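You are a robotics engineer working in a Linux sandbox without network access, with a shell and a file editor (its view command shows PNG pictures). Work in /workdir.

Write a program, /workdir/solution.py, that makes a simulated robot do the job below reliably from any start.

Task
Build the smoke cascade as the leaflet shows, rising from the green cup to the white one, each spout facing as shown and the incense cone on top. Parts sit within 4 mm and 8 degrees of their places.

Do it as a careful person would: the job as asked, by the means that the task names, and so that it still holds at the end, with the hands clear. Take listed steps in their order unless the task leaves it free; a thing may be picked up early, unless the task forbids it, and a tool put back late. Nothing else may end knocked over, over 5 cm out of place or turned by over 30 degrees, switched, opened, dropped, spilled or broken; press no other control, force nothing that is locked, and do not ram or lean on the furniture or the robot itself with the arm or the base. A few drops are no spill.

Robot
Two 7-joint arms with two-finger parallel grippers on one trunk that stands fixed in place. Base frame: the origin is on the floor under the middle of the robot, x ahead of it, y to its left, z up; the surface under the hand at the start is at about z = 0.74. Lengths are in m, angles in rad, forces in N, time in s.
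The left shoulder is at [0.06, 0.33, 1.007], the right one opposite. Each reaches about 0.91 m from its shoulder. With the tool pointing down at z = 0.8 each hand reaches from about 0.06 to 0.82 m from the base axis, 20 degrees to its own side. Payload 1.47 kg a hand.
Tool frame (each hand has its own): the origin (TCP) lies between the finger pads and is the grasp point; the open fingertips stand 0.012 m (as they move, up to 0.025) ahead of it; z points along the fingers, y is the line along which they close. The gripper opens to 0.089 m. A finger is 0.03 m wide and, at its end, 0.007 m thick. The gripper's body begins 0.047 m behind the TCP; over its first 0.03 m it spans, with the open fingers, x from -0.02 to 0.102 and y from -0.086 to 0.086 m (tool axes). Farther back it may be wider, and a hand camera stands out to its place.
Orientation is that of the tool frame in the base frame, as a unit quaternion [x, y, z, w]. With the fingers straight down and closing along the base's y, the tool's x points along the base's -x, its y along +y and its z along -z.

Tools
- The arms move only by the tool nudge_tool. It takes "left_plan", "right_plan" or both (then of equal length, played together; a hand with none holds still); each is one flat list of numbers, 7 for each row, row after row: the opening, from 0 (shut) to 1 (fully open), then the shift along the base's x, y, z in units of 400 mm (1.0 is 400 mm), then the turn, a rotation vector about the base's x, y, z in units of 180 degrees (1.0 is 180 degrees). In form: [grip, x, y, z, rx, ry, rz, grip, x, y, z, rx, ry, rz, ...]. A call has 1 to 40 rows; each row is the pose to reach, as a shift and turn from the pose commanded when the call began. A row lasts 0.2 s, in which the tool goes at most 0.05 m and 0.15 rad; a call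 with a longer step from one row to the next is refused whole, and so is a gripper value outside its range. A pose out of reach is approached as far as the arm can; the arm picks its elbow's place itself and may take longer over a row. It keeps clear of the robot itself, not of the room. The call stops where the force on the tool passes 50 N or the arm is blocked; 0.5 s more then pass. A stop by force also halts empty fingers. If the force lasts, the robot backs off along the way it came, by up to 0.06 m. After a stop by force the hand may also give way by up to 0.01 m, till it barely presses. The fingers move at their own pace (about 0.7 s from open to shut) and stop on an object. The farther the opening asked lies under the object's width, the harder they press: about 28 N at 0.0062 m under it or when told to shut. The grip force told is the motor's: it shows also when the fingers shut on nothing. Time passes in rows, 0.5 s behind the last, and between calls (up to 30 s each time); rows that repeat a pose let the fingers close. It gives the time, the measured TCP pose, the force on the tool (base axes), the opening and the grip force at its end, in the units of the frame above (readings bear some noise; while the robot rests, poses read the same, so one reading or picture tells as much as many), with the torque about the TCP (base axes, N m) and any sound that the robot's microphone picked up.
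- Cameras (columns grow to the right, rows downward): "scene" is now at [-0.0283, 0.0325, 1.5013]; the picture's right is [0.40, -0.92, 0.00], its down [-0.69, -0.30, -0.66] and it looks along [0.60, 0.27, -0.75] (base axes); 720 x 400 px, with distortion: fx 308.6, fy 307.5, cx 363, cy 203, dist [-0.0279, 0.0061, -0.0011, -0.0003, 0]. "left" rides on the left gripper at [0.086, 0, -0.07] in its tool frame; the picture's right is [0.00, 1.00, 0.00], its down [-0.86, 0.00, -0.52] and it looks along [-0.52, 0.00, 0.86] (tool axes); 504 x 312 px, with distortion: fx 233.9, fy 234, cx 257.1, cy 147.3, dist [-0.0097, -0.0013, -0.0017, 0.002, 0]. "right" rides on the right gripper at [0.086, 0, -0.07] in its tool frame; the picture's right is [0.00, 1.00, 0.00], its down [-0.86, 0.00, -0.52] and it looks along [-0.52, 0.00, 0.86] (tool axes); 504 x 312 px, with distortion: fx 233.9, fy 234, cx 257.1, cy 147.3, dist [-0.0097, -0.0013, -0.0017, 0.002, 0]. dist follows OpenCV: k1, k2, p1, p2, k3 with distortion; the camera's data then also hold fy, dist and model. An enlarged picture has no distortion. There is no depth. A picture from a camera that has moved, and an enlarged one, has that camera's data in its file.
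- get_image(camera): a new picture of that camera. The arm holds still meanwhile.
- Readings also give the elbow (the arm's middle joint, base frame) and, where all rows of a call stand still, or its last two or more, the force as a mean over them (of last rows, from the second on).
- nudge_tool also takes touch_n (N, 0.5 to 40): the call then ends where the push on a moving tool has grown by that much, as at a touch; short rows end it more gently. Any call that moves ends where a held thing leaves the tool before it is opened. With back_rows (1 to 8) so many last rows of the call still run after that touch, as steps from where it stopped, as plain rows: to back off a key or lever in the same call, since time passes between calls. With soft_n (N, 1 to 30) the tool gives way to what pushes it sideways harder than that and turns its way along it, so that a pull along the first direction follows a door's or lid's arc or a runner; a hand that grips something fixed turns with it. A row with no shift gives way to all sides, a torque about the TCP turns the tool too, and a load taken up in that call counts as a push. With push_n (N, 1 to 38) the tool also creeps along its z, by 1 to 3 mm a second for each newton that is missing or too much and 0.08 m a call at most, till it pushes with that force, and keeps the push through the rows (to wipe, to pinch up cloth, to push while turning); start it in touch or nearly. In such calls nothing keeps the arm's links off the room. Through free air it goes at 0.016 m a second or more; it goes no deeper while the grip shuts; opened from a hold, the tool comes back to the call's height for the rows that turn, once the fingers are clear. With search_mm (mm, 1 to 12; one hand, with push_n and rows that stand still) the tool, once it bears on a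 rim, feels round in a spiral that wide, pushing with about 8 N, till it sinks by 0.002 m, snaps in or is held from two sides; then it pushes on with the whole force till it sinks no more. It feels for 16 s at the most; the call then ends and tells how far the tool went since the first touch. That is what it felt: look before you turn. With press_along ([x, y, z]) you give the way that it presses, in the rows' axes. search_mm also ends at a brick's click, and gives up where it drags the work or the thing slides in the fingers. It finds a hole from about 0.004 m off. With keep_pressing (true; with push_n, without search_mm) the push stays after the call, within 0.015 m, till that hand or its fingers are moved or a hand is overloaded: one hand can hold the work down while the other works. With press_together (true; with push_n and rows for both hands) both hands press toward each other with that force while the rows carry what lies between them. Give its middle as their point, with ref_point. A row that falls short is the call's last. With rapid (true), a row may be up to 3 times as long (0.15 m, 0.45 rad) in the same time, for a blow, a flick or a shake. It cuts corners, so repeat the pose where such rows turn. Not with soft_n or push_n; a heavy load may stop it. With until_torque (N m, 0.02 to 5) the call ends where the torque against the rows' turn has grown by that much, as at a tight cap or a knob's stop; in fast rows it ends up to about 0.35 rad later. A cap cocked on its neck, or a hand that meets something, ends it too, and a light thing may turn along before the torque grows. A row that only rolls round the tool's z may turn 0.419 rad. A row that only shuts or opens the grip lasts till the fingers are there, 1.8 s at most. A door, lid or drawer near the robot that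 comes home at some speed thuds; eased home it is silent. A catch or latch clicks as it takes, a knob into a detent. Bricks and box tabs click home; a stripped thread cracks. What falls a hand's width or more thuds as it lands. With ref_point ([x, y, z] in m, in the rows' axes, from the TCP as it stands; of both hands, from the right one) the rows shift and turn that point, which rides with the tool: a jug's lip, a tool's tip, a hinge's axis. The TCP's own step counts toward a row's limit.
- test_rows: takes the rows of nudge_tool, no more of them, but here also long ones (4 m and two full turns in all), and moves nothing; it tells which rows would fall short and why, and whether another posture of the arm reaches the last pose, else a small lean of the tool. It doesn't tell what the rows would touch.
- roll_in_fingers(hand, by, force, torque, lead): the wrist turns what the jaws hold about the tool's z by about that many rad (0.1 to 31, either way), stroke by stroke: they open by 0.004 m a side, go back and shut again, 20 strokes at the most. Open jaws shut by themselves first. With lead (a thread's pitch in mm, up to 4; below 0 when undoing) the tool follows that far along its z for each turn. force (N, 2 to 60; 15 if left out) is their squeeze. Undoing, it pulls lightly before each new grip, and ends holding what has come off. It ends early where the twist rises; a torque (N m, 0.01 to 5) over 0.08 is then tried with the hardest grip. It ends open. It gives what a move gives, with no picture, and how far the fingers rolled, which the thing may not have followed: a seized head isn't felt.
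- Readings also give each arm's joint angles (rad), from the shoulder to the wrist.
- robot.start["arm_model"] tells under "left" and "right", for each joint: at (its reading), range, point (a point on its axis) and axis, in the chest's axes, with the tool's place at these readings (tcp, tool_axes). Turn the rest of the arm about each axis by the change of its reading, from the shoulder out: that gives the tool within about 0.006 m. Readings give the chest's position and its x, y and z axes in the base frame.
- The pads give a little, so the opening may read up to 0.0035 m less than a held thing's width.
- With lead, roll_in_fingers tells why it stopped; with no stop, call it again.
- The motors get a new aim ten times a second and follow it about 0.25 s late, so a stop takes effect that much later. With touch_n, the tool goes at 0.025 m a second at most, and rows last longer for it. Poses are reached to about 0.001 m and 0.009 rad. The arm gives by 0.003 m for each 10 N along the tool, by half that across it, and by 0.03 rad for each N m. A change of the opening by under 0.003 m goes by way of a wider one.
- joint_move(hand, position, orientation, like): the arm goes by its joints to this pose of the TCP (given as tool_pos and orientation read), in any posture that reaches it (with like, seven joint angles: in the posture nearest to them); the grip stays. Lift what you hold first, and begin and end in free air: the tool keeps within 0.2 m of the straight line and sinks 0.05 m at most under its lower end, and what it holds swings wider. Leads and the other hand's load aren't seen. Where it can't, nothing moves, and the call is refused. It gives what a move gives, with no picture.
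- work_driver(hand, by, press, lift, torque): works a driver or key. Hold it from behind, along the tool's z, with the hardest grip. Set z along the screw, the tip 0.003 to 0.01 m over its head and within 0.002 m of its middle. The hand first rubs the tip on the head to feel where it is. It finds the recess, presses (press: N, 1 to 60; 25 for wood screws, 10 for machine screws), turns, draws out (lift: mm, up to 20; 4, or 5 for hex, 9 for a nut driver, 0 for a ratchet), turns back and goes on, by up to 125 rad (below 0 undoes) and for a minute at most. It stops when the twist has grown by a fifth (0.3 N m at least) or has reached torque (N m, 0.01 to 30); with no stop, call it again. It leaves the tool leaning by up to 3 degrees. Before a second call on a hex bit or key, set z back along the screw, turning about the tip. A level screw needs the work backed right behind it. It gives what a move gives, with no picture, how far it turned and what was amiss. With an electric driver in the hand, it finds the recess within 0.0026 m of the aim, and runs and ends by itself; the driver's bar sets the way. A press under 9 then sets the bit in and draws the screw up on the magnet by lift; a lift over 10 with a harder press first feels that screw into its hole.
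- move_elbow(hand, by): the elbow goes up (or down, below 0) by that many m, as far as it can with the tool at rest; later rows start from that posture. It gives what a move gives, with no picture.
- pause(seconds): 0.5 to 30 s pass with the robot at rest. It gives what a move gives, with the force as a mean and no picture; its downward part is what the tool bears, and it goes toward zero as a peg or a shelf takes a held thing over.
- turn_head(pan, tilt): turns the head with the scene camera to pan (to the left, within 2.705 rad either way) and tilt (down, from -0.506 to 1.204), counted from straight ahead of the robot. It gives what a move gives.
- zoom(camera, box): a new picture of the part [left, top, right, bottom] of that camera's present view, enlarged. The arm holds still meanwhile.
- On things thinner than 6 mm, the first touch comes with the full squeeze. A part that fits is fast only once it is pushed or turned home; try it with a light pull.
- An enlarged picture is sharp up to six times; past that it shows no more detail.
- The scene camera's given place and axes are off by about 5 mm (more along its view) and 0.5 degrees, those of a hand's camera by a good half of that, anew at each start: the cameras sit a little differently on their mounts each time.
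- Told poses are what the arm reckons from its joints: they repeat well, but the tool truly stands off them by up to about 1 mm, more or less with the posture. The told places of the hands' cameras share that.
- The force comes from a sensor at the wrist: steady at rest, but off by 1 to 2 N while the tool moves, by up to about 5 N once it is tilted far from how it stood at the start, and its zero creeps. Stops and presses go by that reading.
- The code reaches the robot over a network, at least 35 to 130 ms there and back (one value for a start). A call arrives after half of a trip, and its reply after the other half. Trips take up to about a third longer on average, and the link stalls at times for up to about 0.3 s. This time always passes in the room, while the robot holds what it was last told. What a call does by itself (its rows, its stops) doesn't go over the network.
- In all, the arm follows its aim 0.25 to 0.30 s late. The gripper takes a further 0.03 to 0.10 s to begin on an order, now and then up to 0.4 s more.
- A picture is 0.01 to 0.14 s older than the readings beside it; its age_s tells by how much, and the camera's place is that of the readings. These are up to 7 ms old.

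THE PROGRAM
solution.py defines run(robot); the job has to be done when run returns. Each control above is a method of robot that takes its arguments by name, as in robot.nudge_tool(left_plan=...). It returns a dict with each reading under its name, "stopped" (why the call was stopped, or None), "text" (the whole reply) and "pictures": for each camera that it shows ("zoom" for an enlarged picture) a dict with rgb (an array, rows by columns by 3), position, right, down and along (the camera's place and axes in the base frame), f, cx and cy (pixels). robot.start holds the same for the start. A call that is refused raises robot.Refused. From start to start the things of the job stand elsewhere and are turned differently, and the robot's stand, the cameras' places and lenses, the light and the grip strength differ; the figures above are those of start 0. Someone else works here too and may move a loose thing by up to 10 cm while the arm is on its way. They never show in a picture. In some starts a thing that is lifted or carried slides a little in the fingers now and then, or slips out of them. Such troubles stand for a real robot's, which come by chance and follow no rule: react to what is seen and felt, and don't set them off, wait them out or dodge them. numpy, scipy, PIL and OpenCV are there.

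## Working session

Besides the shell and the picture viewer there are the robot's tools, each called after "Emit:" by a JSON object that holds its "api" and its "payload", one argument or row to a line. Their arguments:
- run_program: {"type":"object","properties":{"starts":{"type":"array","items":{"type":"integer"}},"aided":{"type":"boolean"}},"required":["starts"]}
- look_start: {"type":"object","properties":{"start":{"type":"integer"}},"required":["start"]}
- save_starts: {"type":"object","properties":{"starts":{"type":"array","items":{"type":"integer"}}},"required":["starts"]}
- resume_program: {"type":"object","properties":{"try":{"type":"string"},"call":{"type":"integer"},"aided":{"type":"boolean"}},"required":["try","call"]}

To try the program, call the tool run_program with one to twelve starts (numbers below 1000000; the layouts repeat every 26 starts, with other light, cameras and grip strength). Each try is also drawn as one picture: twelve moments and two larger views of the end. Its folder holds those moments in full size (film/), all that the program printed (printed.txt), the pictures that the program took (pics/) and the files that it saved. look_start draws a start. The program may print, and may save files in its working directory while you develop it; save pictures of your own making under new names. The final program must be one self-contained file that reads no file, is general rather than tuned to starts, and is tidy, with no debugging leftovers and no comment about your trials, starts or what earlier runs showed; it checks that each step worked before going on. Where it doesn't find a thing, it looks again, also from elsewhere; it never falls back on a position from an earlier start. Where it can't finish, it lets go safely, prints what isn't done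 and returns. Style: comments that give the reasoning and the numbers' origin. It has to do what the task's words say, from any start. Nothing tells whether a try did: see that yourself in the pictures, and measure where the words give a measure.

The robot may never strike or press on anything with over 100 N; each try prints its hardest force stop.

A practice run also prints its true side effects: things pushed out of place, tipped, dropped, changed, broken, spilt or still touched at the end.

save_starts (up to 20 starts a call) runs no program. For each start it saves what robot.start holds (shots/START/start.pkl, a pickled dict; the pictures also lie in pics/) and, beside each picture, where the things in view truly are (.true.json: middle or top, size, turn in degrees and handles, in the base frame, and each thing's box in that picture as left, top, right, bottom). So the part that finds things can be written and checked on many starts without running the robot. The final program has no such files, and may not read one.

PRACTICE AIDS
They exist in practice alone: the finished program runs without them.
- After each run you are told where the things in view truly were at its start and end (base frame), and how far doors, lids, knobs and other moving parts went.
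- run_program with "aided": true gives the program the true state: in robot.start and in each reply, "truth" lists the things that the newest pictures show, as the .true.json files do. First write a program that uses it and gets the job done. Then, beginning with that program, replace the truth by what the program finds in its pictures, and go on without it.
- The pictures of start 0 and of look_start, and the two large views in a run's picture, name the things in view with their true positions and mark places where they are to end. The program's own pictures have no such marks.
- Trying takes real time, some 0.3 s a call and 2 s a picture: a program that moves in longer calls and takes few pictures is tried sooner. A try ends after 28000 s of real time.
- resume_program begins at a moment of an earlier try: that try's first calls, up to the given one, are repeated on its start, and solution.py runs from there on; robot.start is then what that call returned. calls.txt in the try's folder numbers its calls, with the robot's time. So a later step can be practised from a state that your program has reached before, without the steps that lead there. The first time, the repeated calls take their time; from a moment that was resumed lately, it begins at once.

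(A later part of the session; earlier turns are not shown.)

```bash
cd /workdir/dev; cat src/f_job.py | sed -n 421,810p
```

```text
        bench.set(holder, here, holder.doubt)
        return best

    # ------------------------------------------------------------ handling

    def tow(self, stem, plan, shift):
        """Draws the holder along the table by one of its stems."""
        arm, holder = plan.arm, self.bench.holder
        if self.grasp(stem, plan):
            self.towed = True
            self.bench.set(holder, shifted(holder.pose, shift), ROUGH)
            arm.move(shifted(arm.aim, shift), step=5 * MM)
            self.release(arm, arm.held())
            stem.on, stem.doubt = holder, ROUGH

    def drag(self, part, arm, T, shift):
        """Draws a part into the open, if the fingertips meet it within 5 mm of its height."""
        arm.open_to(SHUT)
        self.travel(arm, shifted(T, UP * 0.02))
        if abs(arm.lower(0.03, force=3) - 0.01) > 5 * MM:
            arm.failed.append((T, 10))
            raise Trouble(f"the {part.name} is not felt where it was seen")
        arm.rise(-1.5 * MM)         # this presses with 3 to 5 N, so that it follows the fingers
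        arm.move(shifted(arm.aim, shift), step=5 * MM)
        self.bench.set(part, shifted(part.pose, shift), ROUGH)
        arm.rise(HOVER)

    def last_look(self, arm, part, start):
        """Whether the part under the hand is as the plan has it, to 6 mm and 0.15 rad."""
        bench, part.pose = self.bench, start
        if stands(start):
            view = arm.look(ball(part.top() - UP * 0.012, 0.045))
            seen = bench.track(view, part)
            if seen:
                part.pose = bench.faced(view, part, part.pose, otherwise=part.pose)
        else:       # two pictures have placed it better than this slanting one could
            view = arm.look(ball(part.top(), part.radius + 0.02))
            seen = bench.settle(view, part, start, 4 * MM, 0.05)[1] > 0.3
        if not seen:
            part.doubt = ROUGH
        return (seen and norm(part.top() - part.top(start)) < 6 * MM
                and apart(start, part.pose)[1] < 0.15)

    def grasp(self, part, plan):
        """Takes hold of a part; False if a last look shows that it needs a new plan."""
        _, arm, start, hold, width, _ = plan
        if abs(arm.opening - width - 2 * PLAY) > MM:
            arm.open_to(width + 2 * PLAY)
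        self.travel(arm, shifted(start @ hold, UP * HOVER))
        if not self.last_look(arm, part, start):
            if part.is_rough():     # next time, a hold with another view is preferred
                arm.failed.append((start @ hold, 1))
            return False
        # How far the hand may stop short, how far under the part's width the fingers are sent,
        # and how far over it they may stop.
        if stands(start):
            short, under, over = 1.5 * MM, SQUEEZE, 2.5 * MM
        else:       # the fingertips go down to the table, and the part may settle between them
            short, under, over = 4 * MM, 20 * MM, 6 * MM
        tool = part.pose @ hold
        arm.move(shifted(tool, UP * 0.025))
        left = arm.lower(0.025, force=4)    # twice what the force reading is off by in motion
        if left > short:
            arm.failed.append((tool, 10))
            raise Trouble(f"the hand met something on its way down to the {part.name}")
        arm.open_to(max(width - under, 0))
        if not arm.squeezes() or arm.width() > width + over:
            shut = arm.width()
            arm.failed.append((tool, 10))
            arm.open_to(width + 2 * PLAY)
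            raise Trouble(f"the fingers shut to {shut / MM:.1f} mm and missed the {part.name}")
        arm.load, arm.grip = part, inv(shifted(tool, UP * left)) @ part.pose
        part.origin = part.pose if stands(start) else None
        part.pose = part.on = None
        return True

    def check_grip(self, arm, view, margin):
        """Measures how the part lies between the pads. They leave it free to slide in their
        own plane and to turn about the closing line. A big change is believed only if it
        matches better by margin, for one edge of a stem's dark end can pass for the other."""
        part, expected = arm.load, arm.held()
        if not arm.squeezes():
            raise Trouble(f"the {part.name} has slipped out of the fingers")
        shots, is_cup = [(view, part.mesh, view.hand[:-1])], part in self.bench.cups
        # At the middle of the contact: y along the closing line, z downward in the pads' plane.
        frame = arm.aim @ pose((0, 0, fingertip(part.width) - 7 * MM))
        _, closing, along, point = frame[:3].T
        frame = turned(frame, swing(along, np.cross(closing, np.cross(closing, UP))), point)

        # One picture can hardly tell a part that sits lower from one that sits farther away.
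        # It is gravity that makes parts slide, so the fit is much freer down than across.
        def slid(T, up=1.8 * MM, down=6 * MM, turn=0.04, step=0.6 * MM):
            shifts = grid((-step, 0, step), [0], np.arange(-up, down + step / 2, step))
            shifts = shifts @ frame[:3, :3].T
            turns = np.linspace(-turn, turn, 2 * int(turn * part.height / step / 2 + 1) + 1)
            T = best_of(shots, [turned(T, closing * a, point) for a in turns], shifts, step)
            if is_cup:      # a slanting pad may miss a scallop, and the cup turns
                poses = [T @ upright(0, 0, 0, a * turn) for a in np.linspace(-0.8, 0.8, 9)]
                T = best_of(shots, poses, shifts, step)
            return T

        starts = expected, slid(expected), slid(slid(expected, 0.015, 0.015, 0.2, 1.5 * MM))
        spin = 3 if is_cup else 0.5 if part.is_stem else 0
        slack = np.array([0.06 * MM, 0.1 * MM, 2 * MM, 0.1 * DEG, 2 * DEG, spin * DEG])
        fits = [fit(shots, start, frame, slack, expected) for start in starts]
        scores = np.array([match(view, part.mesh, T, view.hand[:-1])[0] for T in fits])
        if max(scores) < GOOD:
            raise Trouble(f"the {part.name} is not to be seen between the fingers")
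        T = fits[np.argmax(scores - margin * np.array([0, 0.25, 1]))]
        arm.grip, view.hand[-1] = inv(arm.aim) @ T, (part.mesh, T)

    def approach(self, arm):
        """Brings the load over its place, a little aside where it would hide what it is to
        enter; returns the turn about the part's axis that was chosen."""
        part, cloud = arm.load, self.bench.cloud()
        cost, T = self.best_spin(arm, part, part.goal(), inv(arm.grip), cloud, True)
        tool, options = T @ inv(arm.grip), []
        mouth = apply(part.goal(), circle(5, part.entry / MM, 4) * MM)
        back = unit(tool[:3, 0] * [-1, -1, 0])
        for up, aside in itertools.product((12, 20, 30, 45, 60), (0, 12, 25, 40)):      # mm
            over = shifted(tool, UP * (part.entry + up * MM) + back * aside * MM)
            if arm.reaches(over) and (not aside or arm.room(over, cloud)[0] > 4 * MM):
                seen = in_sight(apply(over, MOUNT[:3, 3]), mouth, [(part.mesh, over @ arm.grip)])
                options.append((up + aside + 30 * (~seen).sum(), over))
        if cost == np.inf or not options:
            raise Trouble(f"the {part.name} can't be put in place as it is held")
        self.travel(arm, min(options, key=first)[1])
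        return inv(part.goal()) @ T

    def aim_at_place(self, arm):
        """Looks at the load and at what it is to enter in one picture, so that the camera's own
        error drops out; after a change of over 5 mm or 3 degrees it lines up and looks anew.
        Returns the pose that the load is to have, or None if the cascade has come apart."""
        part, looked_round = arm.load, False
        for _ in range(6):
            spin = self.approach(arm)
            mouth, before = apply(part.goal(), UP * part.entry), arm.held()
            view = arm.look(np.vstack([ball(mouth, 0.032), apply(before, part.corners * 1.2)]))
            self.check_grip(arm, view, margin=0.2)
            if not (self.bench.track(view, part.support) or looked_round):
                self.relocate(part.support)
                looked_round = True
                if self.next_part() is not part:
                    return None
            elif (norm(apply(part.goal(), UP * part.entry) - mouth) < 5 * MM
                  and apart(before, arm.held())[1] < 0.06):
                return part.goal() @ spin
        raise Trouble(f"the {part.name} can't be lined up with its place")

    def insert(self, arm):
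        """Fits the load to its support and lets go. It is home when it meets resistance at the
        right height; after any other end the hand backs off and looks again."""
        part, taken = arm.load, arm.grip
        # Heights are known to 2.5 mm, and a part that is three quarters in can't miss.
        short = max(2.5 * MM, part.entry / 4)
        # A picture is least sure along its line of sight, so further tries feel along that,
        # in steps that the 1.8 mm wide bevel of a hole's mouth bridges.
        for offset in (0, 0, 2, -2, 3.5, -3.5):
            place = self.aim_at_place(arm)
            if place is None:
                return
            home = shifted(place @ inv(arm.grip), unit(arm.aim[:3, 0] * [1, 1, 0]) * offset * MM)
            for up in (0.008, 0.002):
                arm.move(shifted(home, UP * (part.entry + up)), step=0.015)
            zero = arm.force()
            if -2.5 * MM < arm.ease(home[2, 3], zero) < short and self.seated(arm, short):
                self.release(arm, place)
                self.check_place(arm, part)
                return
            if arm.ease(max(home[2, 3] + part.entry, arm.measured()[2, 3]) + 0.003, zero) > MM:
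                self.release(arm, arm.held())
                raise Trouble(f"the {part.name} sticks")
            arm.grip = taken        # lest a wrong fit of the grip be handed on
        raise Trouble(f"the {part.name} does not go home")

    def seated(self, arm, short):
        """Whether the load, still held, stands straight and at most short too high, which a
        picture tells to 1.5 mm. A part that gives way between the pads lets the hand sink too."""
        part, grip = arm.load, arm.grip
        arm.rise(arm.measured()[2, 3] - arm.aim[2, 3])      # this takes the push off
        view = arm.look(apply(arm.held(), part.corners * 1.3))
        view.hand.insert(0, (part.support.mesh, part.support.pose))
        self.check_grip(arm, view, margin=0.25)             # less of the part shows now
        off, arm.grip = inv(part.goal()) @ arm.held(), grip
        return lean_of(off) < 8 * DEG and abs(off[2, 3]) < short + 1.5 * MM

    def check_place(self, arm, part):
        """A part counts as fitted once a picture shows it in its place, out of the hand."""
        bench, view = self.bench, arm.look(ball(part.top() - UP * 0.012, 0.045))
        bench.track(view, bench.basin if part in bench.cups else part.support)
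        part.pose = part.goal()
        if not (bench.sits(view, part) or (bench.track(view, part) and part.at_goal())):
            raise Trouble(f"the {part.name} is not seen in its place")
        part.pose, part.on = part.goal(), part.support

    def release(self, arm, T):
        """Lets go of the load, which is at pose T, and goes straight up."""
        part, arm.load = arm.load, None
        self.bench.set(part, T, MM)
        arm.open_to(arm.width() + 2 * PLAY)
        arm.rise(HOVER, step=0.012)

    def set_down(self, arm, place):
        """Puts the load on the table by touch, since it may have slid in the fingers."""
        part = arm.load
        self.travel(arm, shifted(place @ inv(arm.grip), UP * 0.02))
        arm.lower(0.03, force=3)
        if lean_of(place) < (part.rights + 5) * DEG:
            place = upright(*place[:2, 3], TABLE, yaw_of(place))
        self.release(arm, place)
        part.doubt = ROUGH          # a look will show how it has come to rest

    def put_away(self, arm):
        """Puts the load down on a free spot, standing if it hangs about upright."""
        part, T = arm.load, arm.held()
        if lean_of(T) < 25 * DEG:
            T = upright(0, 0, 0, yaw_of(T))
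        spots, cloud = self.free_spots(part), self.bench.cloud()
        _, place = self.best_place(arm, part, inv(arm.grip), arm.width(), T, spots, cloud)
        if place is None:
            raise Trouble(f"there is no room to put the {part.name} down")
        self.set_down(arm, place)

    # ------------------------------------------------------------ step by step

    def next_part(self):
        missing = (part for part in self.bench.parts if part.on is not part.support)
        return self.hemmed_in or next(missing, None)

    def carry_out(self, part, plan):
        if self.grasp(part, plan):
            plan.arm.rise(0.028, step=0.008)    # slowly, out of a hole that is 20 mm deep at most
            if part is self.hemmed_in:
                self.hemmed_in = None
            if plan.place is not None:
                self.set_down(plan.arm, plan.place)

    def fetch(self, part):
        """Takes a part up for fitting, or else stands it up, or else makes room round it."""
        for other in self.bench.known([part]):
            # The open fingers and their linkage reach 0.09 m to either side.
            if other.is_rough() and other.distance(part.middle()) < 0.09:
                look = self.inspect if stands(other.pose) else self.examine
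                look(other.base())
        plan = NO_PLAN
        if stands(part.pose) and not self.hemmed_in:
            plan = self.plan(part)
            tow = plan.cost > 10 and self.plan_tow(part, plan.cost)     # as bad as a failed hold
            if tow:
                self.tow(*tow)
                return
        if plan is NO_PLAN:
            plan = self.plan_turn(part)
        if plan is NO_PLAN:
            self.make_room(part)
        else:
            self.carry_out(part, plan)

    def in_the_way(self, part):
        """As few parts as will do whose removal lets a part be taken or dragged; none if that
        doesn't help. The fitted ones are the first to be spared, then the farthest."""
        def frees(gone):
            return self.plan_drag(part, gone) or self.plan_turn(part, gone) is not NO_PLAN

        others = [other for other in self.bench.known([part]) if other in self.bench.parts]
        others.sort(key=lambda other: (other.on is other.support, other.distance(part.middle())))
        needed = others if frees(others) else []
        for spared in needed[::-1]:
            rest = [other for other in needed if other is not spared]
            if frees(rest):
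                needed = rest
        return needed

    def make_room(self, part):
        """Drags a part out of a tight place, or else clears away what is in the way."""
        self.hemmed_in, drag = part, self.plan_drag(part)
        if drag:
            self.drag(part, *drag)
        else:
            self.clear_away(self.in_the_way(part))

    def clear_away(self, parts):
        """Puts the first of these parts that has a free hold elsewhere, unless it first needs a
        close look. The cascade is undone from its top."""
        fitted = self.bench.fitted()
        for part in (fitted[-1] if part in fitted else part for part in parts):
            if part.is_rough():
                self.relocate(part)
                return
            plan = self.plan_turn(part)
            if plan is not NO_PLAN:
                self.carry_out(part, plan)
                return
        raise Trouble(f"no room can be made to get at the {self.next_part().name}")

    def advance(self, part):
        """Does the next thing for a part, by where it is now."""
        parts, fitted = self.bench.parts, self.bench.fitted()
        if self.load() is part and lean_of(self.arm.held()) < 25 * DEG:
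            self.insert(self.arm)
        elif self.load():
            self.put_away(self.arm)
        elif part.pose is None or part.is_rough():
            self.relocate(part)
        elif part.at_goal():
            part.pose, part.on, self.hemmed_in = part.goal(), part.support, None
        elif self.shaken and fitted and stands(part.pose):
            self.audit()
        elif fitted and parts.index(fitted[-1]) > parts.index(part):    # keep the leaflet's order
            self.clear_away(fitted[-1:])
        else:
            self.fetch(part)

    def recover(self, part, again):
        """After a step that failed. A part that is still held gets one more try, with the
        arm in a fresh posture, and after that a new hold."""
        arm = self.arm
        if not self.load():
            part.doubt = ROUGH
        elif not arm.squeezes():
            arm.load = None
        else:
            self.use(arm, afresh=True)
            if again:
                self.put_away(arm)

    def build(self):
        """A part takes two or three steps, so 150 of them, and eight failures with one part,
        leave ample room for mishaps."""
        failures, failed = collections.Counter(), False
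        for _ in range(150):
            part = self.next_part()
            try:
                if failed:
                    failed = False
                    self.recover(part, again=failures[part] > 1)
                self.advance(part)
            except self.troubles as trouble:
                failures[part] += 1
                failed = self.shaken = True
                if failures[part] == 8:
                    raise
                print(f"Trying again: {trouble}.")
            if self.next_part() is None:
                self.persist(self.audit)
            if self.next_part() is None:
                return
        raise Trouble("it takes too many steps")

    def persist(self, step, *args):
        """Gives a step three tries; the arms keep away from poses where they have failed."""
        for _ in range(2):
            try:
                return step(*args)
            except self.troubles as trouble:
                print(f"Trying again: {trouble}.")
        return step(*args)

    def wind_up(self):
        """Leaves the hands empty and clear of the work."""
        arm = self.arm
        if self.load() and arm.squeezes():
            with contextlib.suppress(*self.troubles):
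                self.put_away(arm)
        if self.load() and arm.squeezes():      # then it goes onto whatever is under it
            for _ in range(4):
                if arm.lower(0.1, force=3) > 3 * MM:
                    break
            self.release(arm, arm.held())
        self.park()


def run(robot):
    builder = Builder(robot)
    try:
        for arm in builder.arms:
            builder.persist(builder.stand_by, arm)
        builder.persist(builder.survey)
        builder.build()
    except Exception as error:      # whatever it is, the hands are still to be emptied
        print(f"Stopped: {error}.")
    try:
        builder.persist(builder.wind_up)
    except builder.troubles as trouble:
        print(f"The arm is not parked: {trouble}.")
    missing = [part.name for part in builder.bench.parts if part.on is not part.support]
    print(f"Not fitted: {', '.join(missing)}." if missing else "The smoke cascade is built.")
```

```bash
cd /workdir/runs/049_start131; ls; ls pics | tail -40; wc -l calls.txt; cut -c1-150 calls.txt | sed -n '225,365p' | awk 'NR%1==0' | cut -c1-70 | grep -v nudge | head -60
```

```text
calls.txt
film
film.png
pics
printed.txt
solution.py
340_zoom.json
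340_zoom.png
357_zoom.json
357_zoom.png
371_zoom.json
371_zoom.png
373_zoom.json
373_zoom.png
375_zoom.json
375_zoom.png
378_zoom.json
378_zoom.png
380_zoom.json
380_zoom.png
382_zoom.json
382_zoom.png
384_zoom.json
384_zoom.png
387_zoom.json
387_zoom.png
389_zoom.json
389_zoom.png
391_zoom.json
391_zoom.png
393_zoom.json
393_zoom.png
396_zoom.json
396_zoom.png
398_zoom.json
398_zoom.png
400_zoom.json
400_zoom.png
402_zoom.json
402_zoom.png
405_zoom.json
405_zoom.png
407_zoom.json
407_zoom.png
409_zoom.json
409_zoom.png
362 calls.txt
233 314.4 s zoom
236 317.4 s zoom
239 323.9 s zoom
246 337.1 s pause
248 339.0 s zoom
250 346.7 s zoom
252 351.4 s zoom
255 381.5 s joint_move
257 385.0 s zoom
271 423.1 s zoom
285 465.4 s zoom
298 514.1 s zoom
312 556.2 s joint_move
314 559.1 s zoom
327 583.9 s zoom
329 595.8 s zoom
331 600.1 s zoom
333 613.1 s zoom
335 624.8 s zoom
337 629.2 s zoom
339 641.5 s zoom
341 646.6 s zoom
343 651.0 s zoom
345 663.5 s zoom
347 676.6 s zoom
349 681.0 s zoom
351 693.4 s zoom
353 705.1 s zoom
355 709.4 s zoom
357 721.7 s zoom
359 734.1 s zoom
361 738.5 s zoom
```

```bash
cd /workdir/dev; cat src/e_bench.py
```

```text
# ---------------------------------------------------------------- the things
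# Choices are weighed by costs, whose unit is the harm of tilting the tool by 10 degrees.

class Thing:
    """period is the turn after which it looks the same (0 if it is round); step (mm) and turns
    are the spacing and the number of yaws of the search for it; for tint see Bench.coloured()."""

    def __init__(self, name, mesh, period, step, turns, tint, spacing=2.5 * MM):
        self.name, self.mesh, self.period, self.tint = name, mesh, period, np.array(tint)
        self.step, self.yaws = step * MM, np.arange(turns) * period / turns
        self.skin = mesh.cloud(spacing)
        self.corners = grid(*zip(mesh.V.min(0), mesh.V.max(0)))
        self.radius = norm(self.corners - self.corners.mean(0)).max()
        self.height = mesh.V[:, 2].max()
        self.pose = None            # None while it is not known, or in a hand
        self.last = None            # where its middle was last known to be
        self.doubt = 0.0            # how far off the pose may be
        self.on = None              # the thing that carries it

    def is_rough(self):
        """Whether it still needs a close look, after which the doubt is 0.5 to 4 mm."""
        return self.doubt > 5 * MM

    def middle(self, T=None):
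        return apply(self.pose if T is None else T, UP * self.height / 2)

    def top(self, T=None):
        """The top of its axis while it stands, else its middle."""
        T = self.pose if T is None else T
        return apply(T, UP * self.height) if T[2, 2] > 0.9 else self.middle(T)

    def bottom(self, T):
        return apply(T, self.mesh.V)[:, 2].min()

    def distance(self, point):
        return norm(apply(self.pose, self.skin) - point).min()

    def laid(self, T, level=TABLE):
        """T raised or lowered so that the thing touches that level."""
        return shifted(T, UP * (level - self.bottom(T)))

    def base(self):
        """The thing on the table that carries this one, else itself."""
        return self.on.base() if self.on else self

    def spins(self):
        """The turns about its own axis that make no difference."""
        return [upright(0, 0, 0, a) for a in np.arange(0, 6.28, self.period or np.pi / 8)]


class Part(Thing):
    """A thing that is to be fitted. The three methods that describe it take mm and degrees."""

    def __init__(self, *args):
        super().__init__(*args)
        self.is_stem = self.period == np.pi / 2
        self.origin = None          # where it last stood before it was taken up

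    def fits(self, support, seat, entry):
        """It belongs at pose seat in the support's frame, which it enters by entry."""
        self.support, self.seat, self.entry = support, seat, entry * MM

    def held_at(self, width, yaws, heights, offsets):
        """The holds to choose from, as (cost, tool pose in the part's frame), best first.
        Its axis, at one of the heights, meets the pads 5 mm from the fingertips and one of the
        offsets from their middle. The tool tilts about the closing line only, since the pads
        would turn the part at any other tilt."""
        self.width, self.holds = width * MM, []
        tilts = 0, 8, -8, 16, -16, 24, -24, 33, -33
        for yaw, z, offset, tilt in itertools.product(yaws, heights, offsets, tilts):
            T = pinch(UP * z * MM, yaw * DEG, tilt * DEG, self.width, offset * MM, 5 * MM)
            self.holds.append((abs(tilt) / 10 + abs(offset) / 8 + heights.index(z), T))
        self.holds.sort(key=first)

    def when_fallen(self, bands, rights):
        """A fallen part is taken by one of the bands (from, to, along its axis). Let go at
        a lean of up to rights, about half its tipping angle, it ends on its foot."""
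        self.bands, self.rights = np.array(bands) * MM, rights

    def goal(self):
        T = self.support.pose @ self.seat
        return upright(*T[:3, 3], yaw_of(T))

    def at_goal(self):
        """With a quarter of the 4 mm and 8 degrees that the task allows to spare."""
        off = inv(self.goal()) @ self.pose
        turn = abs(wrap(yaw_of(off), self.period)) if self.period else 0
        return (norm(self.middle() - self.middle(self.goal())) < 3 * MM
                and max(turn, lean_of(off)) < 6 * DEG)

    def seats_near(self, point, reach):
        """Where a part that was lost there may have dropped straight in."""
        seats = None if self.support.pose is None else self.goal(), self.origin
        return [T for T in seats if T is not None and norm((self.middle(T) - point)[:2]) < reach]

    def end_for_end(self, T):
        return T @ pose(UP * self.height, (np.pi, 0, 0))

    def lies(self):
        """Ways to lie on the table with the middle over the origin. From one to the next its
        ends move by two steps of the search."""
        angle = min(0.5, 4 * self.step / max(self.height, self.width))
        for lean in np.arange(0, 91 if self.is_stem else 181, 30) * DEG:
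            turns = int(2 * np.pi * np.sin(lean) / angle) + 1
            for yaw in self.yaws if turns == 1 else np.arange(turns) * 2 * np.pi / turns:
                T = upright(0, 0, 0, yaw) @ pose(turn=(0, -lean, 0))
                yield self.laid(shifted(T, -self.middle(T)))

    def turns(self):
        """Ways to take the part as it is and put it down elsewhere, turned about the level
        closing line, as (cost, its pose, hold, width, its pose after the turn)."""
        if stands(self.pose):
            for (cost, hold), spin in itertools.product(self.holds, self.spins()):
                yield cost, self.pose @ spin, hold, self.width, self.pose @ spin
        # The closing line is square to its axis, which leaves a choice where that is steep.
        steep = abs(self.pose[2, 2]) > np.cos(20 * DEG)
        axis, choices = self.pose[:, 0 if steep else 2], (4 if self.is_stem else 16) if steep else 2
        yaws = np.arctan2(axis[1], axis[0]) + np.arange(choices) * 2 * np.pi / choices
        starts = [self.pose, self.end_for_end(self.pose)] if self.is_stem else [self.pose]
        for start, yaw, band in itertools.product(starts, yaws, self.bands):
            yield from self.turns_by(start, yaw, *band)

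    def turns_by(self, start, yaw, low, high):
        """Those of turns() that take it by one band from one side. A part that is upside down is
        first laid on its side, and one that can't be reached for a turn is only moved."""
        ahead, aside = upright(0, 0, 0, yaw)[:3, :2].T
        own = np.insert(apply(start, self.skin), 3, 0, 1)
        centre = apply(start, UP * (low + high) / 2)
        across = (own[(self.skin[:, 2] > low) & (self.skin[:, 2] < high), :3] - centre) @ aside
        centre, width = centre + aside * (across.max() + across.min()) / 2, np.ptp(across)
        slant, boxes = np.arctan2(start[:3, 2] @ ahead, start[2, 2]), hull(width, width + 2 * PLAY)
        # The leans that it may be left at, and the places on the pads, each with its cost.
        leans = {(abs(lean) / 4, lean) for lean in self.rights * np.linspace(-1, 1, 5)}
        if lean_of(self.pose) > 105 * DEG:
            leans |= {(20 + abs(lean) / 10, lean) for lean in (-100, -85, 85, 100)}
        pads = sorted((abs(offset) / 6 + (12 - depth) / 4, offset * MM, depth * MM)
                      for offset in (0, 6, -6, 10, -10, 12.5, -12.5) for depth in (12, 7, 4))
        for tilt, (cost, lean) in itertools.product(np.linspace(-1, 1, 17) * SLANT,
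                                                    leans | {(45, slant / DEG)}):
            last_tilt = tilt + wrap(slant - lean * DEG)
            if abs(last_tilt) > SLANT + 0.5 * DEG:
                continue
            # A hold high up on the part leaves the fingers more room, and lets it hang steadily.
            cost += (tilt ** 2 + last_tilt ** 2) * 2 + 100 * (own[:, 2].max() - centre[2])
            for pad_cost, offset, depth in pads:
                T = pinch(centre, yaw, tilt, width, offset, depth)
                if lowest(T, boxes) > MM:
                    hold = inv(start) @ T
                    end = self.laid(tool_at((0, 0, 0), 0, last_tilt) @ inv(hold))
                    # Only the pads' own give may be taken up by the rest of the part.
                    if lowest(end @ hold, boxes) > MM and gap(T, boxes, own)[0] > -1.2 * MM:
                        yield cost + pad_cost, start, hold, width, end
                        break


def kit():
    """The basin, then the parts in the leaflet's order. The smaller a thing's details, the finer
    the step of the search for it. The tints are read from pictures of the kit."""
    basin = Thing("basin", basin_mesh(), 2 * np.pi, 6, 24, (-1.1, 0.04, -0.05))
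    glazes = {"green": (-0.57, -0.27, -0.31), "yellow": (-0.4, 0.19, -0.63),
              "blue": (-0.83, -0.24, 0.32), "white": (-0.2, 0.03, -0.07)}
    parts, offsets = [], (0, 5, -5, 8, -8)      # off their middle, the pads clear a neighbour
    for name, length, (x, y), glaze, radius, spout in TIERS:
        stem = Part(f"{name} stem", stem_mesh(length), np.pi / 2, 3, 4, (-1.1, 0.3, -0.25))
        stem.fits(basin, upright(x * MM, y * MM, STEM_FOOT * MM), SOCKET_TOP - STEM_FOOT)
        # Held at its top, it has the fingers above the cup of the tier below.
        stem.held_at(12, [0], (length - 10, length - 6), offsets)
        stem.when_fallen([(length - 18, length - 2), (length / 2 - 8, length / 2 + 8)], 0)
        cup = Part(f"{glaze} cup", cup_mesh(radius), 2 * np.pi, 3.5, 8, glazes[glaze])
        cup.fits(stem, upright(0, 0, (length - CUP_DEPTH) * MM, spout), CUP_DEPTH)
        # The pads lie on the flats between two scallops, as far from the spout as can be.
        cup.held_at(1.9 * radius, (22.5, -22.5, 157.5, 202.5), (24,), (0,))
        cup.when_fallen([(21, 32), (0, 10)], 16)
        parts += [stem, cup]
    # These two are held with the fingertips a few mm above the rim of what they enter.
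    collar = Part("collar", collar_mesh(), 0, 2.5, 1, (-0.57, 0.2, -0.7))
    collar.fits(parts[-1], pose((0, 0, COLLAR_SEAT * MM)), CUP_RIM - COLLAR_SEAT)
    collar.held_at(24, [0], (24, 26), offsets)
    collar.when_fallen([(15, 27), (0, 8)], 16)
    cone = Part("incense cone", cone_mesh(), 0, 2.5, 1, (-1.0, 0.45, -0.42))
    cone.fits(collar, pose((0, 0, POCKET_FLOOR * MM)), COLLAR_TOP - POCKET_FLOOR)
    cone.held_at(15, [0], (14.5, 16.5), offsets)
    cone.when_fallen([(4, 17), (14, 24), (16, 26)], 12)
    return [basin, *parts, collar, cone]


# ---------------------------------------------------------------- where they are

# A thing's own edges, some of them faint, give a match of 0.5 to 0.9, and stray ones about 0.2.
GOOD = 0.4          # enough for a thing that is put together with others, or only to be looked at
SURE = 0.56         # for a loose one, whose shadow has half of its outline too
ROUGH = 0.02        # the doubt after a search: twice what the scene camera is off by at 1 m

# The leaflet stands at the back of the table. In its frame: the corners of the table's top, with
# 0.07 m to spare since it may stand anywhere along there, and points on the wall behind.
TABLE_TOP = (-0.45, -0.54), (0.2, 0.54)
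WALL = grid([0.21], np.arange(-0.9, 0.9, 0.025), np.arange(0, 0.5, 0.025))


class Bench:
    """What stands where, and how that is read from pictures."""

    def __init__(self):
        self.basin, *self.parts = kit()
        self.stems, self.cups = self.parts[0:-2:2], self.parts[1:-2:2]
        self.holder = Thing("stem holder", holder_mesh(), np.pi, 6, 45, (-0.5, 0.2, -0.3))
        self.leaflet = Thing("leaflet", leaflet_mesh(), 2 * np.pi, 10, 120, (-0.1, 0.02, -0.02),
                             spacing=6 * MM)
        self.things = [self.basin, self.leaflet, self.holder, *self.parts]

    def known(self, but=()):
        return [thing for thing in self.things if thing.pose is not None and thing not in but]

    def fitted(self):
        return [part for part in self.parts if part.on is part.support]

    def family(self, thing):
        """The thing and all that it carries."""
        return sum((self.family(other) for other in self.things if other.on is thing), [thing])

    def set(self, thing, T, doubt):
        """A new pose for a thing; all that is put together with it goes along."""
        for other in self.family(thing.base()):
            if other is not thing:
                other.pose, other.doubt = T @ inv(thing.pose) @ other.pose, doubt
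        thing.pose, thing.doubt, thing.last = T, doubt, thing.middle(T)

    def cloud(self, but=()):
        """Points on all known things and on the wall, each with its doubt."""
        skins = [(apply(thing.pose, thing.skin), thing.doubt) for thing in self.known(but)]
        if self.leaflet.pose is not None:
            skins.append((apply(self.leaflet.pose, WALL), 0.01))
        return np.vstack([np.zeros((0, 4))] + [np.insert(skin, 3, off, 1) for skin, off in skins])

    def clearance(self, points, but):
        """How far each of the points is from the known things, as seen from above."""
        return cKDTree(self.cloud(but)[:, :2]).query(points[:, :2])[0]

    def on_table(self, points):
        if self.leaflet.pose is None:
            return np.ones(len(points), bool)
        own = apply(inv(self.leaflet.pose), points)[:, :2]
        return ((own > TABLE_TOP[0]) & (own < TABLE_TOP[1])).all(1)

    def blockers(self, view, thing, T):
        """The bodies that may hide some of a thing at pose T."""
        ray, bodies, family = thing.middle(T) - view.eye, list(view.hand), self.family(thing.base())
        for other in self.known([thing]):
            place = T @ inv(thing.pose) @ other.pose if other in family else other.pose
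            to = other.middle(place) - view.eye
            if norm(to - ray * np.clip(to @ ray / (ray @ ray), 0, 1)) < thing.radius + other.radius:
                bodies.append((other.mesh, place))
        return bodies

    def shot(self, view, thing, T):
        return view, thing.mesh, self.blockers(view, thing, T)

    def match(self, view, thing, T):
        return match(view, thing.mesh, T, self.blockers(view, thing, T))

    def coloured(self, view, thing, T, fallen):
        """Whether the picture has the thing's tint at pose T; the cups differ in little else.
        A tint is brightness, redness and blueness against the table round the thing, which takes
        out the light and the camera's cast. The leeway is about half the step from one glaze to
        the next, but wide for brightness, and wider for a fallen part, which shows other faces."""
        bodies = self.blockers(view, thing, T)
        skin = apply(T, thing.skin[::len(thing.skin) // 80 + 1])
        skin = skin[in_sight(view.eye, skin, [(thing.mesh, T), *bodies])]
        table = np.vstack([circle(thing.radius + out, TABLE, 32, *thing.middle(T)[:2])
                           for out in (0.02, 0.05, 0.09, 0.13)])
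        table = table[in_sight(view.eye, table, bodies) & view.shows(table)][:32]
< truncated lines 274-286 >
...            own = inv(thing.pose) @ other.pose
                if view.shows(apply(T @ own, other.skin[::10])).any():
                    shots.append((view, other.mesh.moved(own), self.blockers(view, other, T @ own)))
        return shots

    def settle(self, view, thing, T, reach, turn):
        """The best pose on the same level within reach and turn of T, its match, and the share
        of it that shows. The grid narrows, round by round, to what the picture resolves."""
        base = thing.base()
        if not base.period and abs(T[2, 2]) > 0.9:
            turn = 0
        finest = max(0.8 * MM, 1 / view.scale(thing.middle(T)))
        expected, slack = T, np.array([reach, reach, 0, 0, 0, turn / 4])
        while True:
            step = max(reach / 9, finest)
            n = int(np.ceil(turn * base.radius / step / 2))
            poses = [turned(T, UP * turn * k / max(n, 1), thing.top(T)) for k in range(-n, n + 1)]
            T = best_of(self.shots(view, thing, T), poses, level_grid(reach, step), step)
            if step == finest:
                break
            reach, turn = 1.5 * step, min(turn, 3 * step / base.radius)
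        fits = []       # a neighbouring edge can win on the grid, so the expected pose is tried too
        for start in (T, expected) if apart(T, expected)[0] < 5 * MM else (T,):
            shots = self.shots(view, thing, start)
            T = fit(shots, start, pose(thing.top(start)), slack, expected)
            matches = np.array([match(view, mesh, T, bodies) for _, mesh, bodies in shots])
            fits.append((matches.prod(1).sum(), T, *matches[0]))
        return max(fits, key=first)[1:]

    def faced(self, view, thing, T, otherwise=None):
        """T, or the look-alike of it that the picture favours; otherwise if it can't tell.
        The basin's sockets stand the same after half a turn and 8 mm, but for their colours;
        a cup is the same after an eighth of a turn, but for its spout."""
        bodies = self.blockers(view, thing, T)
        if thing is self.basin:
            rims = [apply(T, circle(11.5, SOCKET_TOP, 16, *t.socket) * MM) for t in TIERS[1:3]]
            yellow, blue = (view.colour(rim[in_sight(view.eye, rim, bodies)]) for rim in rims)
            warmer = (yellow - blue) @ [1, 0, -1]       # about 1.4, by the glazes' tints
            if warmer < -0.3:
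                return self.settle(view, thing, T @ upright(0, 8 * MM, 0, np.pi), 3 * MM, DEG)[0]
            return T if warmer > 0.3 or self.fitted() else otherwise
        if thing in self.cups:
            poses = [T @ upright(0, 0, 0, k * np.pi / 4) for k in range(8)]
            scores, blur = [], 0.4 * MM * view.scale(T[:3, 3])
            for P in poses:
                points, normals = outline(view, thing.mesh, P, bodies, 800)
                spout = apply(inv(P), points)[:, 0] > thing.corners[:, 1].max() + MM
                spout &= view.shows(points)
                points, normals = points[spout], normals[spout]
                scores.append(agreement(view, points, normals, blur)[0] if len(points) > 8 else 0)
            next_best, best = np.argsort(scores)[-2:]
            return poses[best] if scores[best] > max(scores[next_best] + 0.15, 0.3) else otherwise
        return T

    def track(self, view, thing, need=GOOD):
        """Brings a standing thing's pose up to date from a hand's picture; False if it isn't
        seen there. The last pose holds to 4 mm, or as far as its doubt says."""
        if not stands(thing.pose):
            return False
        rough, reach = thing.is_rough(), max(1.5 * thing.doubt, 4 * MM)
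        turn = min(0.6, max(3 * thing.doubt, 4 * MM) / thing.base().radius)
        T, score, share = self.settle(view, thing, thing.pose, reach, turn)
        if score < SURE and not rough:      # it may have been nudged
            wider = self.settle(view, thing, thing.pose, 0.025, 3 * turn)
            if wider[1] > max(score + 0.15, SURE) and wider[2] > 0.8 * share:
                T, score, share = wider
        if score < need or share < (0.25 if rough and thing is not self.leaflet else 0.1):
            return False
        if thing.on is self.holder:         # had the holder been moved, the next stem could pass
            score, share = self.match(view, self.holder, T @ inv(thing.pose) @ self.holder.pose)
            if score < 0.3 and share > 0.1:
                return False
        if rough:
            T = self.faced(view, thing, T)
        if T is not None:                   # it now holds to a pixel and a half
            least = 4 * MM if thing is self.leaflet else 0.5 * MM   # of that, only a corner shows
            self.set(thing, T, max(least, 1.5 / view.scale(thing.middle(T))))
        return T is not None

    def in_place(self, views, part):
        """False if these pictures should show a part where it is thought to be, but don't."""
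        scores, shares = np.array([self.match(view, part, part.pose) for view in views]).T
        return shares.sum() < 0.4 or scores @ shares > GOOD * shares.sum()

    def sits(self, view, part):
        """Whether a picture that has just placed the cascade shows a part at its goal, to 2.5 mm.
        Only nearby edges are tried: a search can take the bevel at a stem's end for the end."""
        goal = part.goal()
        slack = np.array([0.3 * MM, 0.3 * MM, 0, 0, 0, 0.2 * DEG])      # the play in its seat
        T = fit([self.shot(view, part, goal)], goal, pose(part.top(goal)), slack)
        score, share = self.match(view, part, T)
        return score > SURE and share > 0.1 and (apart(T, goal) < (2.5 * MM, 4 * DEG)).all()

    def sort_stems(self, view):
        """Tells by their upper ends which stem stands in which of the holder's holes; False if
        the picture leaves that in doubt."""
        holes = [self.holder.pose @ pose((x * MM, 0, STEM_FOOT * MM)) for x in SLOTS]
        scores = np.zeros((4, 4))
        for (i, stem), (j, hole) in itertools.product(enumerate(self.stems), enumerate(holes)):
            points, normals = outline(view, stem.mesh, hole)
            end, blur = points[:, 2] > stem.top(hole)[2] - 6 * MM, view.scale(hole[:3, 3]) * MM / 2
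            scores[i, j] = agreement(view, points[end], normals[end], blur,
                                     level_grid(3 * MM, MM)).max()
        order = max(itertools.permutations(range(4)), key=lambda js: scores[range(4), js].sum())
        for stem, j in zip(self.stems, order):
            stem.pose, stem.doubt, stem.on = holes[j], self.holder.doubt, self.holder
        return scores[range(4), order].min() > 0.3

    # ------------------------------------------------------------ parts that may lie any way

    def unexplained(self, view, part):
        """A view without the edges of the other things, which a hand's camera puts right to
        2 mm and the head's to 10 mm. The holder's sides, and its grain, look much like a stem."""
        others = [t for t in self.known([part]) if view.shows(apply(t.pose, t.skin)).any()]
        view = view.without([outline(view, t.mesh, t.pose, count=800)[0] for t in others],
                            2 * MM if view.hand else 10 * MM)
        view.grain = 2.5 if part.is_stem else 1
        return view

    def alone(self, part, T):
        """Whether a part at pose T touches nothing but the table or the basin's floor."""
        others = self.cloud([part])[:, :3]
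        others = cKDTree(others[others[:, 2] > TABLE + (BASIN_FLOOR + 3) * MM])
        return others.query(apply(T, part.skin))[0].min() > 5 * MM

    def tumble(self, views, part, T):
        """The best pose near T, found in ever finer steps, and its match. One picture doesn't
        tell the part's height, so then it is kept on its level."""
        level, single = part.bottom(T), len(views) == 1

        def shots(T):
            return [self.shot(view, part, T) for view in views]

        def better(T, turns, step):
            poses = [turned(T, T[:3, :3] @ turn, part.middle(T)) for turn in turns]
            steps = np.arange(-2, 3) * step
            if single:
                poses = [part.laid(P, level) for P in poses]
            return best_of(shots(T), poses, grid(steps, steps, [0] if single else steps), step)

        for step, turn in ((2.5 * MM, 0.2), (1.8 * MM, 0.12), (1.2 * MM, 0.06), (0.8 * MM, 0.03)):
            T = better(T, grid((-turn, 0, turn), (-turn, 0, turn), [0]), step)
            if part.period and step > MM:
                T = better(T, grid([0], [0], np.arange(0, part.period, np.pi / 16)), step)
        slack = np.r_[3 * MM, 3 * MM, 3 * MM * (not single), [3 * DEG] * 3]
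        T = fit(shots(T), T, pose(part.middle(T)), slack)
        scores, shares = np.array([self.match(view, part, T) for view in views]).T
        # A scrap of an outline matches too easily, and nothing floats or leans on air.
        propped = part.bottom(T) > TABLE + 0.015 or (part.is_stem and 0.2 < abs(T[2, 2]) < 0.98)
        belief = 0.7 if propped and self.alone(part, T) else 1
        return T, belief * scores @ shares / max(shares.sum(), 0.6 if single else 0.9)

    def pin_down(self, views, part):
        """Places a part from two close pictures, within ROUGH of where it is thought to be and up
        to 35 mm over the table, which takes in the holder's top and the basin's sockets."""
        views, step = [self.unexplained(view, part) for view in views], 3.5 * MM
        poses = [shifted(T, part.middle() * [1, 1, 0]) for T in part.lies()]
        across = np.arange(-6, 7) * step
        shifts = grid(across, across, np.arange(11) * step)
        scores = sum(search(view, part.mesh, poses, shifts, step,
                            self.blockers(view, part, part.pose), 100) for view in views)
        starts = [shifted(poses[k], shifts[scores[k].argmax()]) for k in np.argsort(-scores.max(1))]
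        T, score = max((self.tumble(views, part, T) for T in [part.pose] + starts[:8]), key=second)
        if score < SURE or not any(self.coloured(view, part, T, fallen=True) for view in views):
            return False
        for view in views:
            T = self.faced(view, part, T, otherwise=T)
        self.set(part, self.at_rest(part, T), MM)
        return True

    def at_rest(self, part, T):
        """Two pictures give a height to about 5 mm and a lean to about 5 degrees. What the part
        must be resting on tells them better."""
        middle = part.middle(T)
        if part.is_stem and T[2, 2] < 0:    # its ends are alike
            T = part.end_for_end(T)
        if lean_of(T) < max(5 * DEG, 6 * MM / part.height):
            T = upright(*(middle - UP * part.height / 2), yaw_of(T))
            for seat in part.seats_near(middle, 5 * MM):
                if abs(T[2, 3] - seat[2, 3]) < 5 * MM:
                    return part.laid(T, seat[2, 3])
        alone = self.alone(part, T)
        if alone and part.is_stem and lean_of(T) > 70 * DEG:    # then it lies flat on one side
            T = turned(T, swing(T[:3, 2], T[:3, 2] * [1, 1, 0]), middle)
            side = max([*T[:3, :2].T, *-T[:3, :2].T], key=lambda normal: normal[2])
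            T = turned(T, swing(side, UP), middle)
        in_basin = norm((middle - self.basin.middle())[:2]) < 0.08
        floor = TABLE + BASIN_FLOOR * MM * in_basin
        rests = -6 * MM < part.bottom(T) - floor < (8 if alone else 3) * MM
        return part.laid(T, floor) if rests else T

    # ------------------------------------------------------------ searching the table

    def candidates(self, view, thing, poses, cells):
        """Those poses, shifted by one of cells, where the picture's edges suit the thing,
        best first."""
        cells = cells[view.shows(cells + UP * (TABLE + 0.015))]
        # Within a tile the thing is seen from nearly the same side, so one outline will do.
        tiles = np.round(cells[:, :2] / (0.4 * (view.eye[2] - TABLE))) @ [1, 1000]
        best, which = np.zeros(len(cells)), np.zeros(len(cells), int)
        for tile in (tiles == k for k in np.unique(tiles)):
            middle = cells[tile].mean(0)
            scores = search(view, thing.mesh, [shifted(T, middle) for T in poses],
                            cells[tile] - middle, thing.step, count=100)
            best[tile], which[tile] = scores.max(0), scores.argmax(0)
        same = min(0.5 * thing.radius, ROUGH if thing in self.parts else np.inf)
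        while len(best) and best.max() > 0.25:
            k = best.argmax()
            yield shifted(poses[which[k]], cells[k])
            best[norm(cells - cells[k]) < same] = 0

    def find(self, views, thing, centre, reach, fallen=False):
        """Searches the table in these pictures for a thing, by its edges and its colour."""
        cells = level_grid(reach, thing.step) + [*centre[:2], 0]
        cells = cells[(norm((cells - centre)[:, :2]) < reach) & self.on_table(cells)]
        poses = [upright(0, 0, TABLE, yaw) for yaw in thing.yaws]
        if thing in self.parts and not fallen:      # it stands free, unlike its likeness in print
            cells = cells[self.clearance(cells, [thing]) > thing.width / 2]
        if fallen:                      # it may also lie on the holder or across the basin
            views, poses = [self.unexplained(view, thing) for view in views], list(thing.lies())
            raised = cells[self.clearance(cells, [self.leaflet, *self.parts]) < 0.01]
            cells = np.vstack([cells, raised + UP * self.holder.height])
        elif thing is self.leaflet:     # it faces the robot
            poses = [T for T in poses if T[:2, 0] @ unit(centre[:2]) > 0.6]
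        elif thing.pose is not None:    # pushed aside, it isn't turned half round
            poses = [T @ spin for T in poses for spin in thing.spins()]
            poses = [T for T in poses if T[:, 0] @ thing.pose[:, 0] > 0.2]
        # With all the ways to lie there are more likely places, and stray edges match better.
        tries, beyond_doubt = (40, 0.72) if fallen else (15, 0.6)
        found = [(0, None, None)]
        for view in views:
            for T in itertools.islice(self.candidates(view, thing, poses, cells), tries):
                bodies = self.blockers(view, thing, T)
                if not (self.coloured(view, thing, T, fallen)
                        and in_sight(view.eye, thing.top(T)[None], bodies)[0]):
                    continue
                if fallen:
                    T, score = self.tumble([view], thing, T)
                else:
                    turn = thing.period / len(thing.yaws)
                    T, score, share = self.settle(view, thing, T, 0.015, turn)
                    score *= min(share / 0.7, 1)
                found.append((score, T, view))
                if score > beyond_doubt:
                    break
        score, T, view = max(found, key=first)
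        if score > GOOD:
            self.set(thing, self.faced(view, thing, T, otherwise=T), ROUGH)
        return score > GOOD
```

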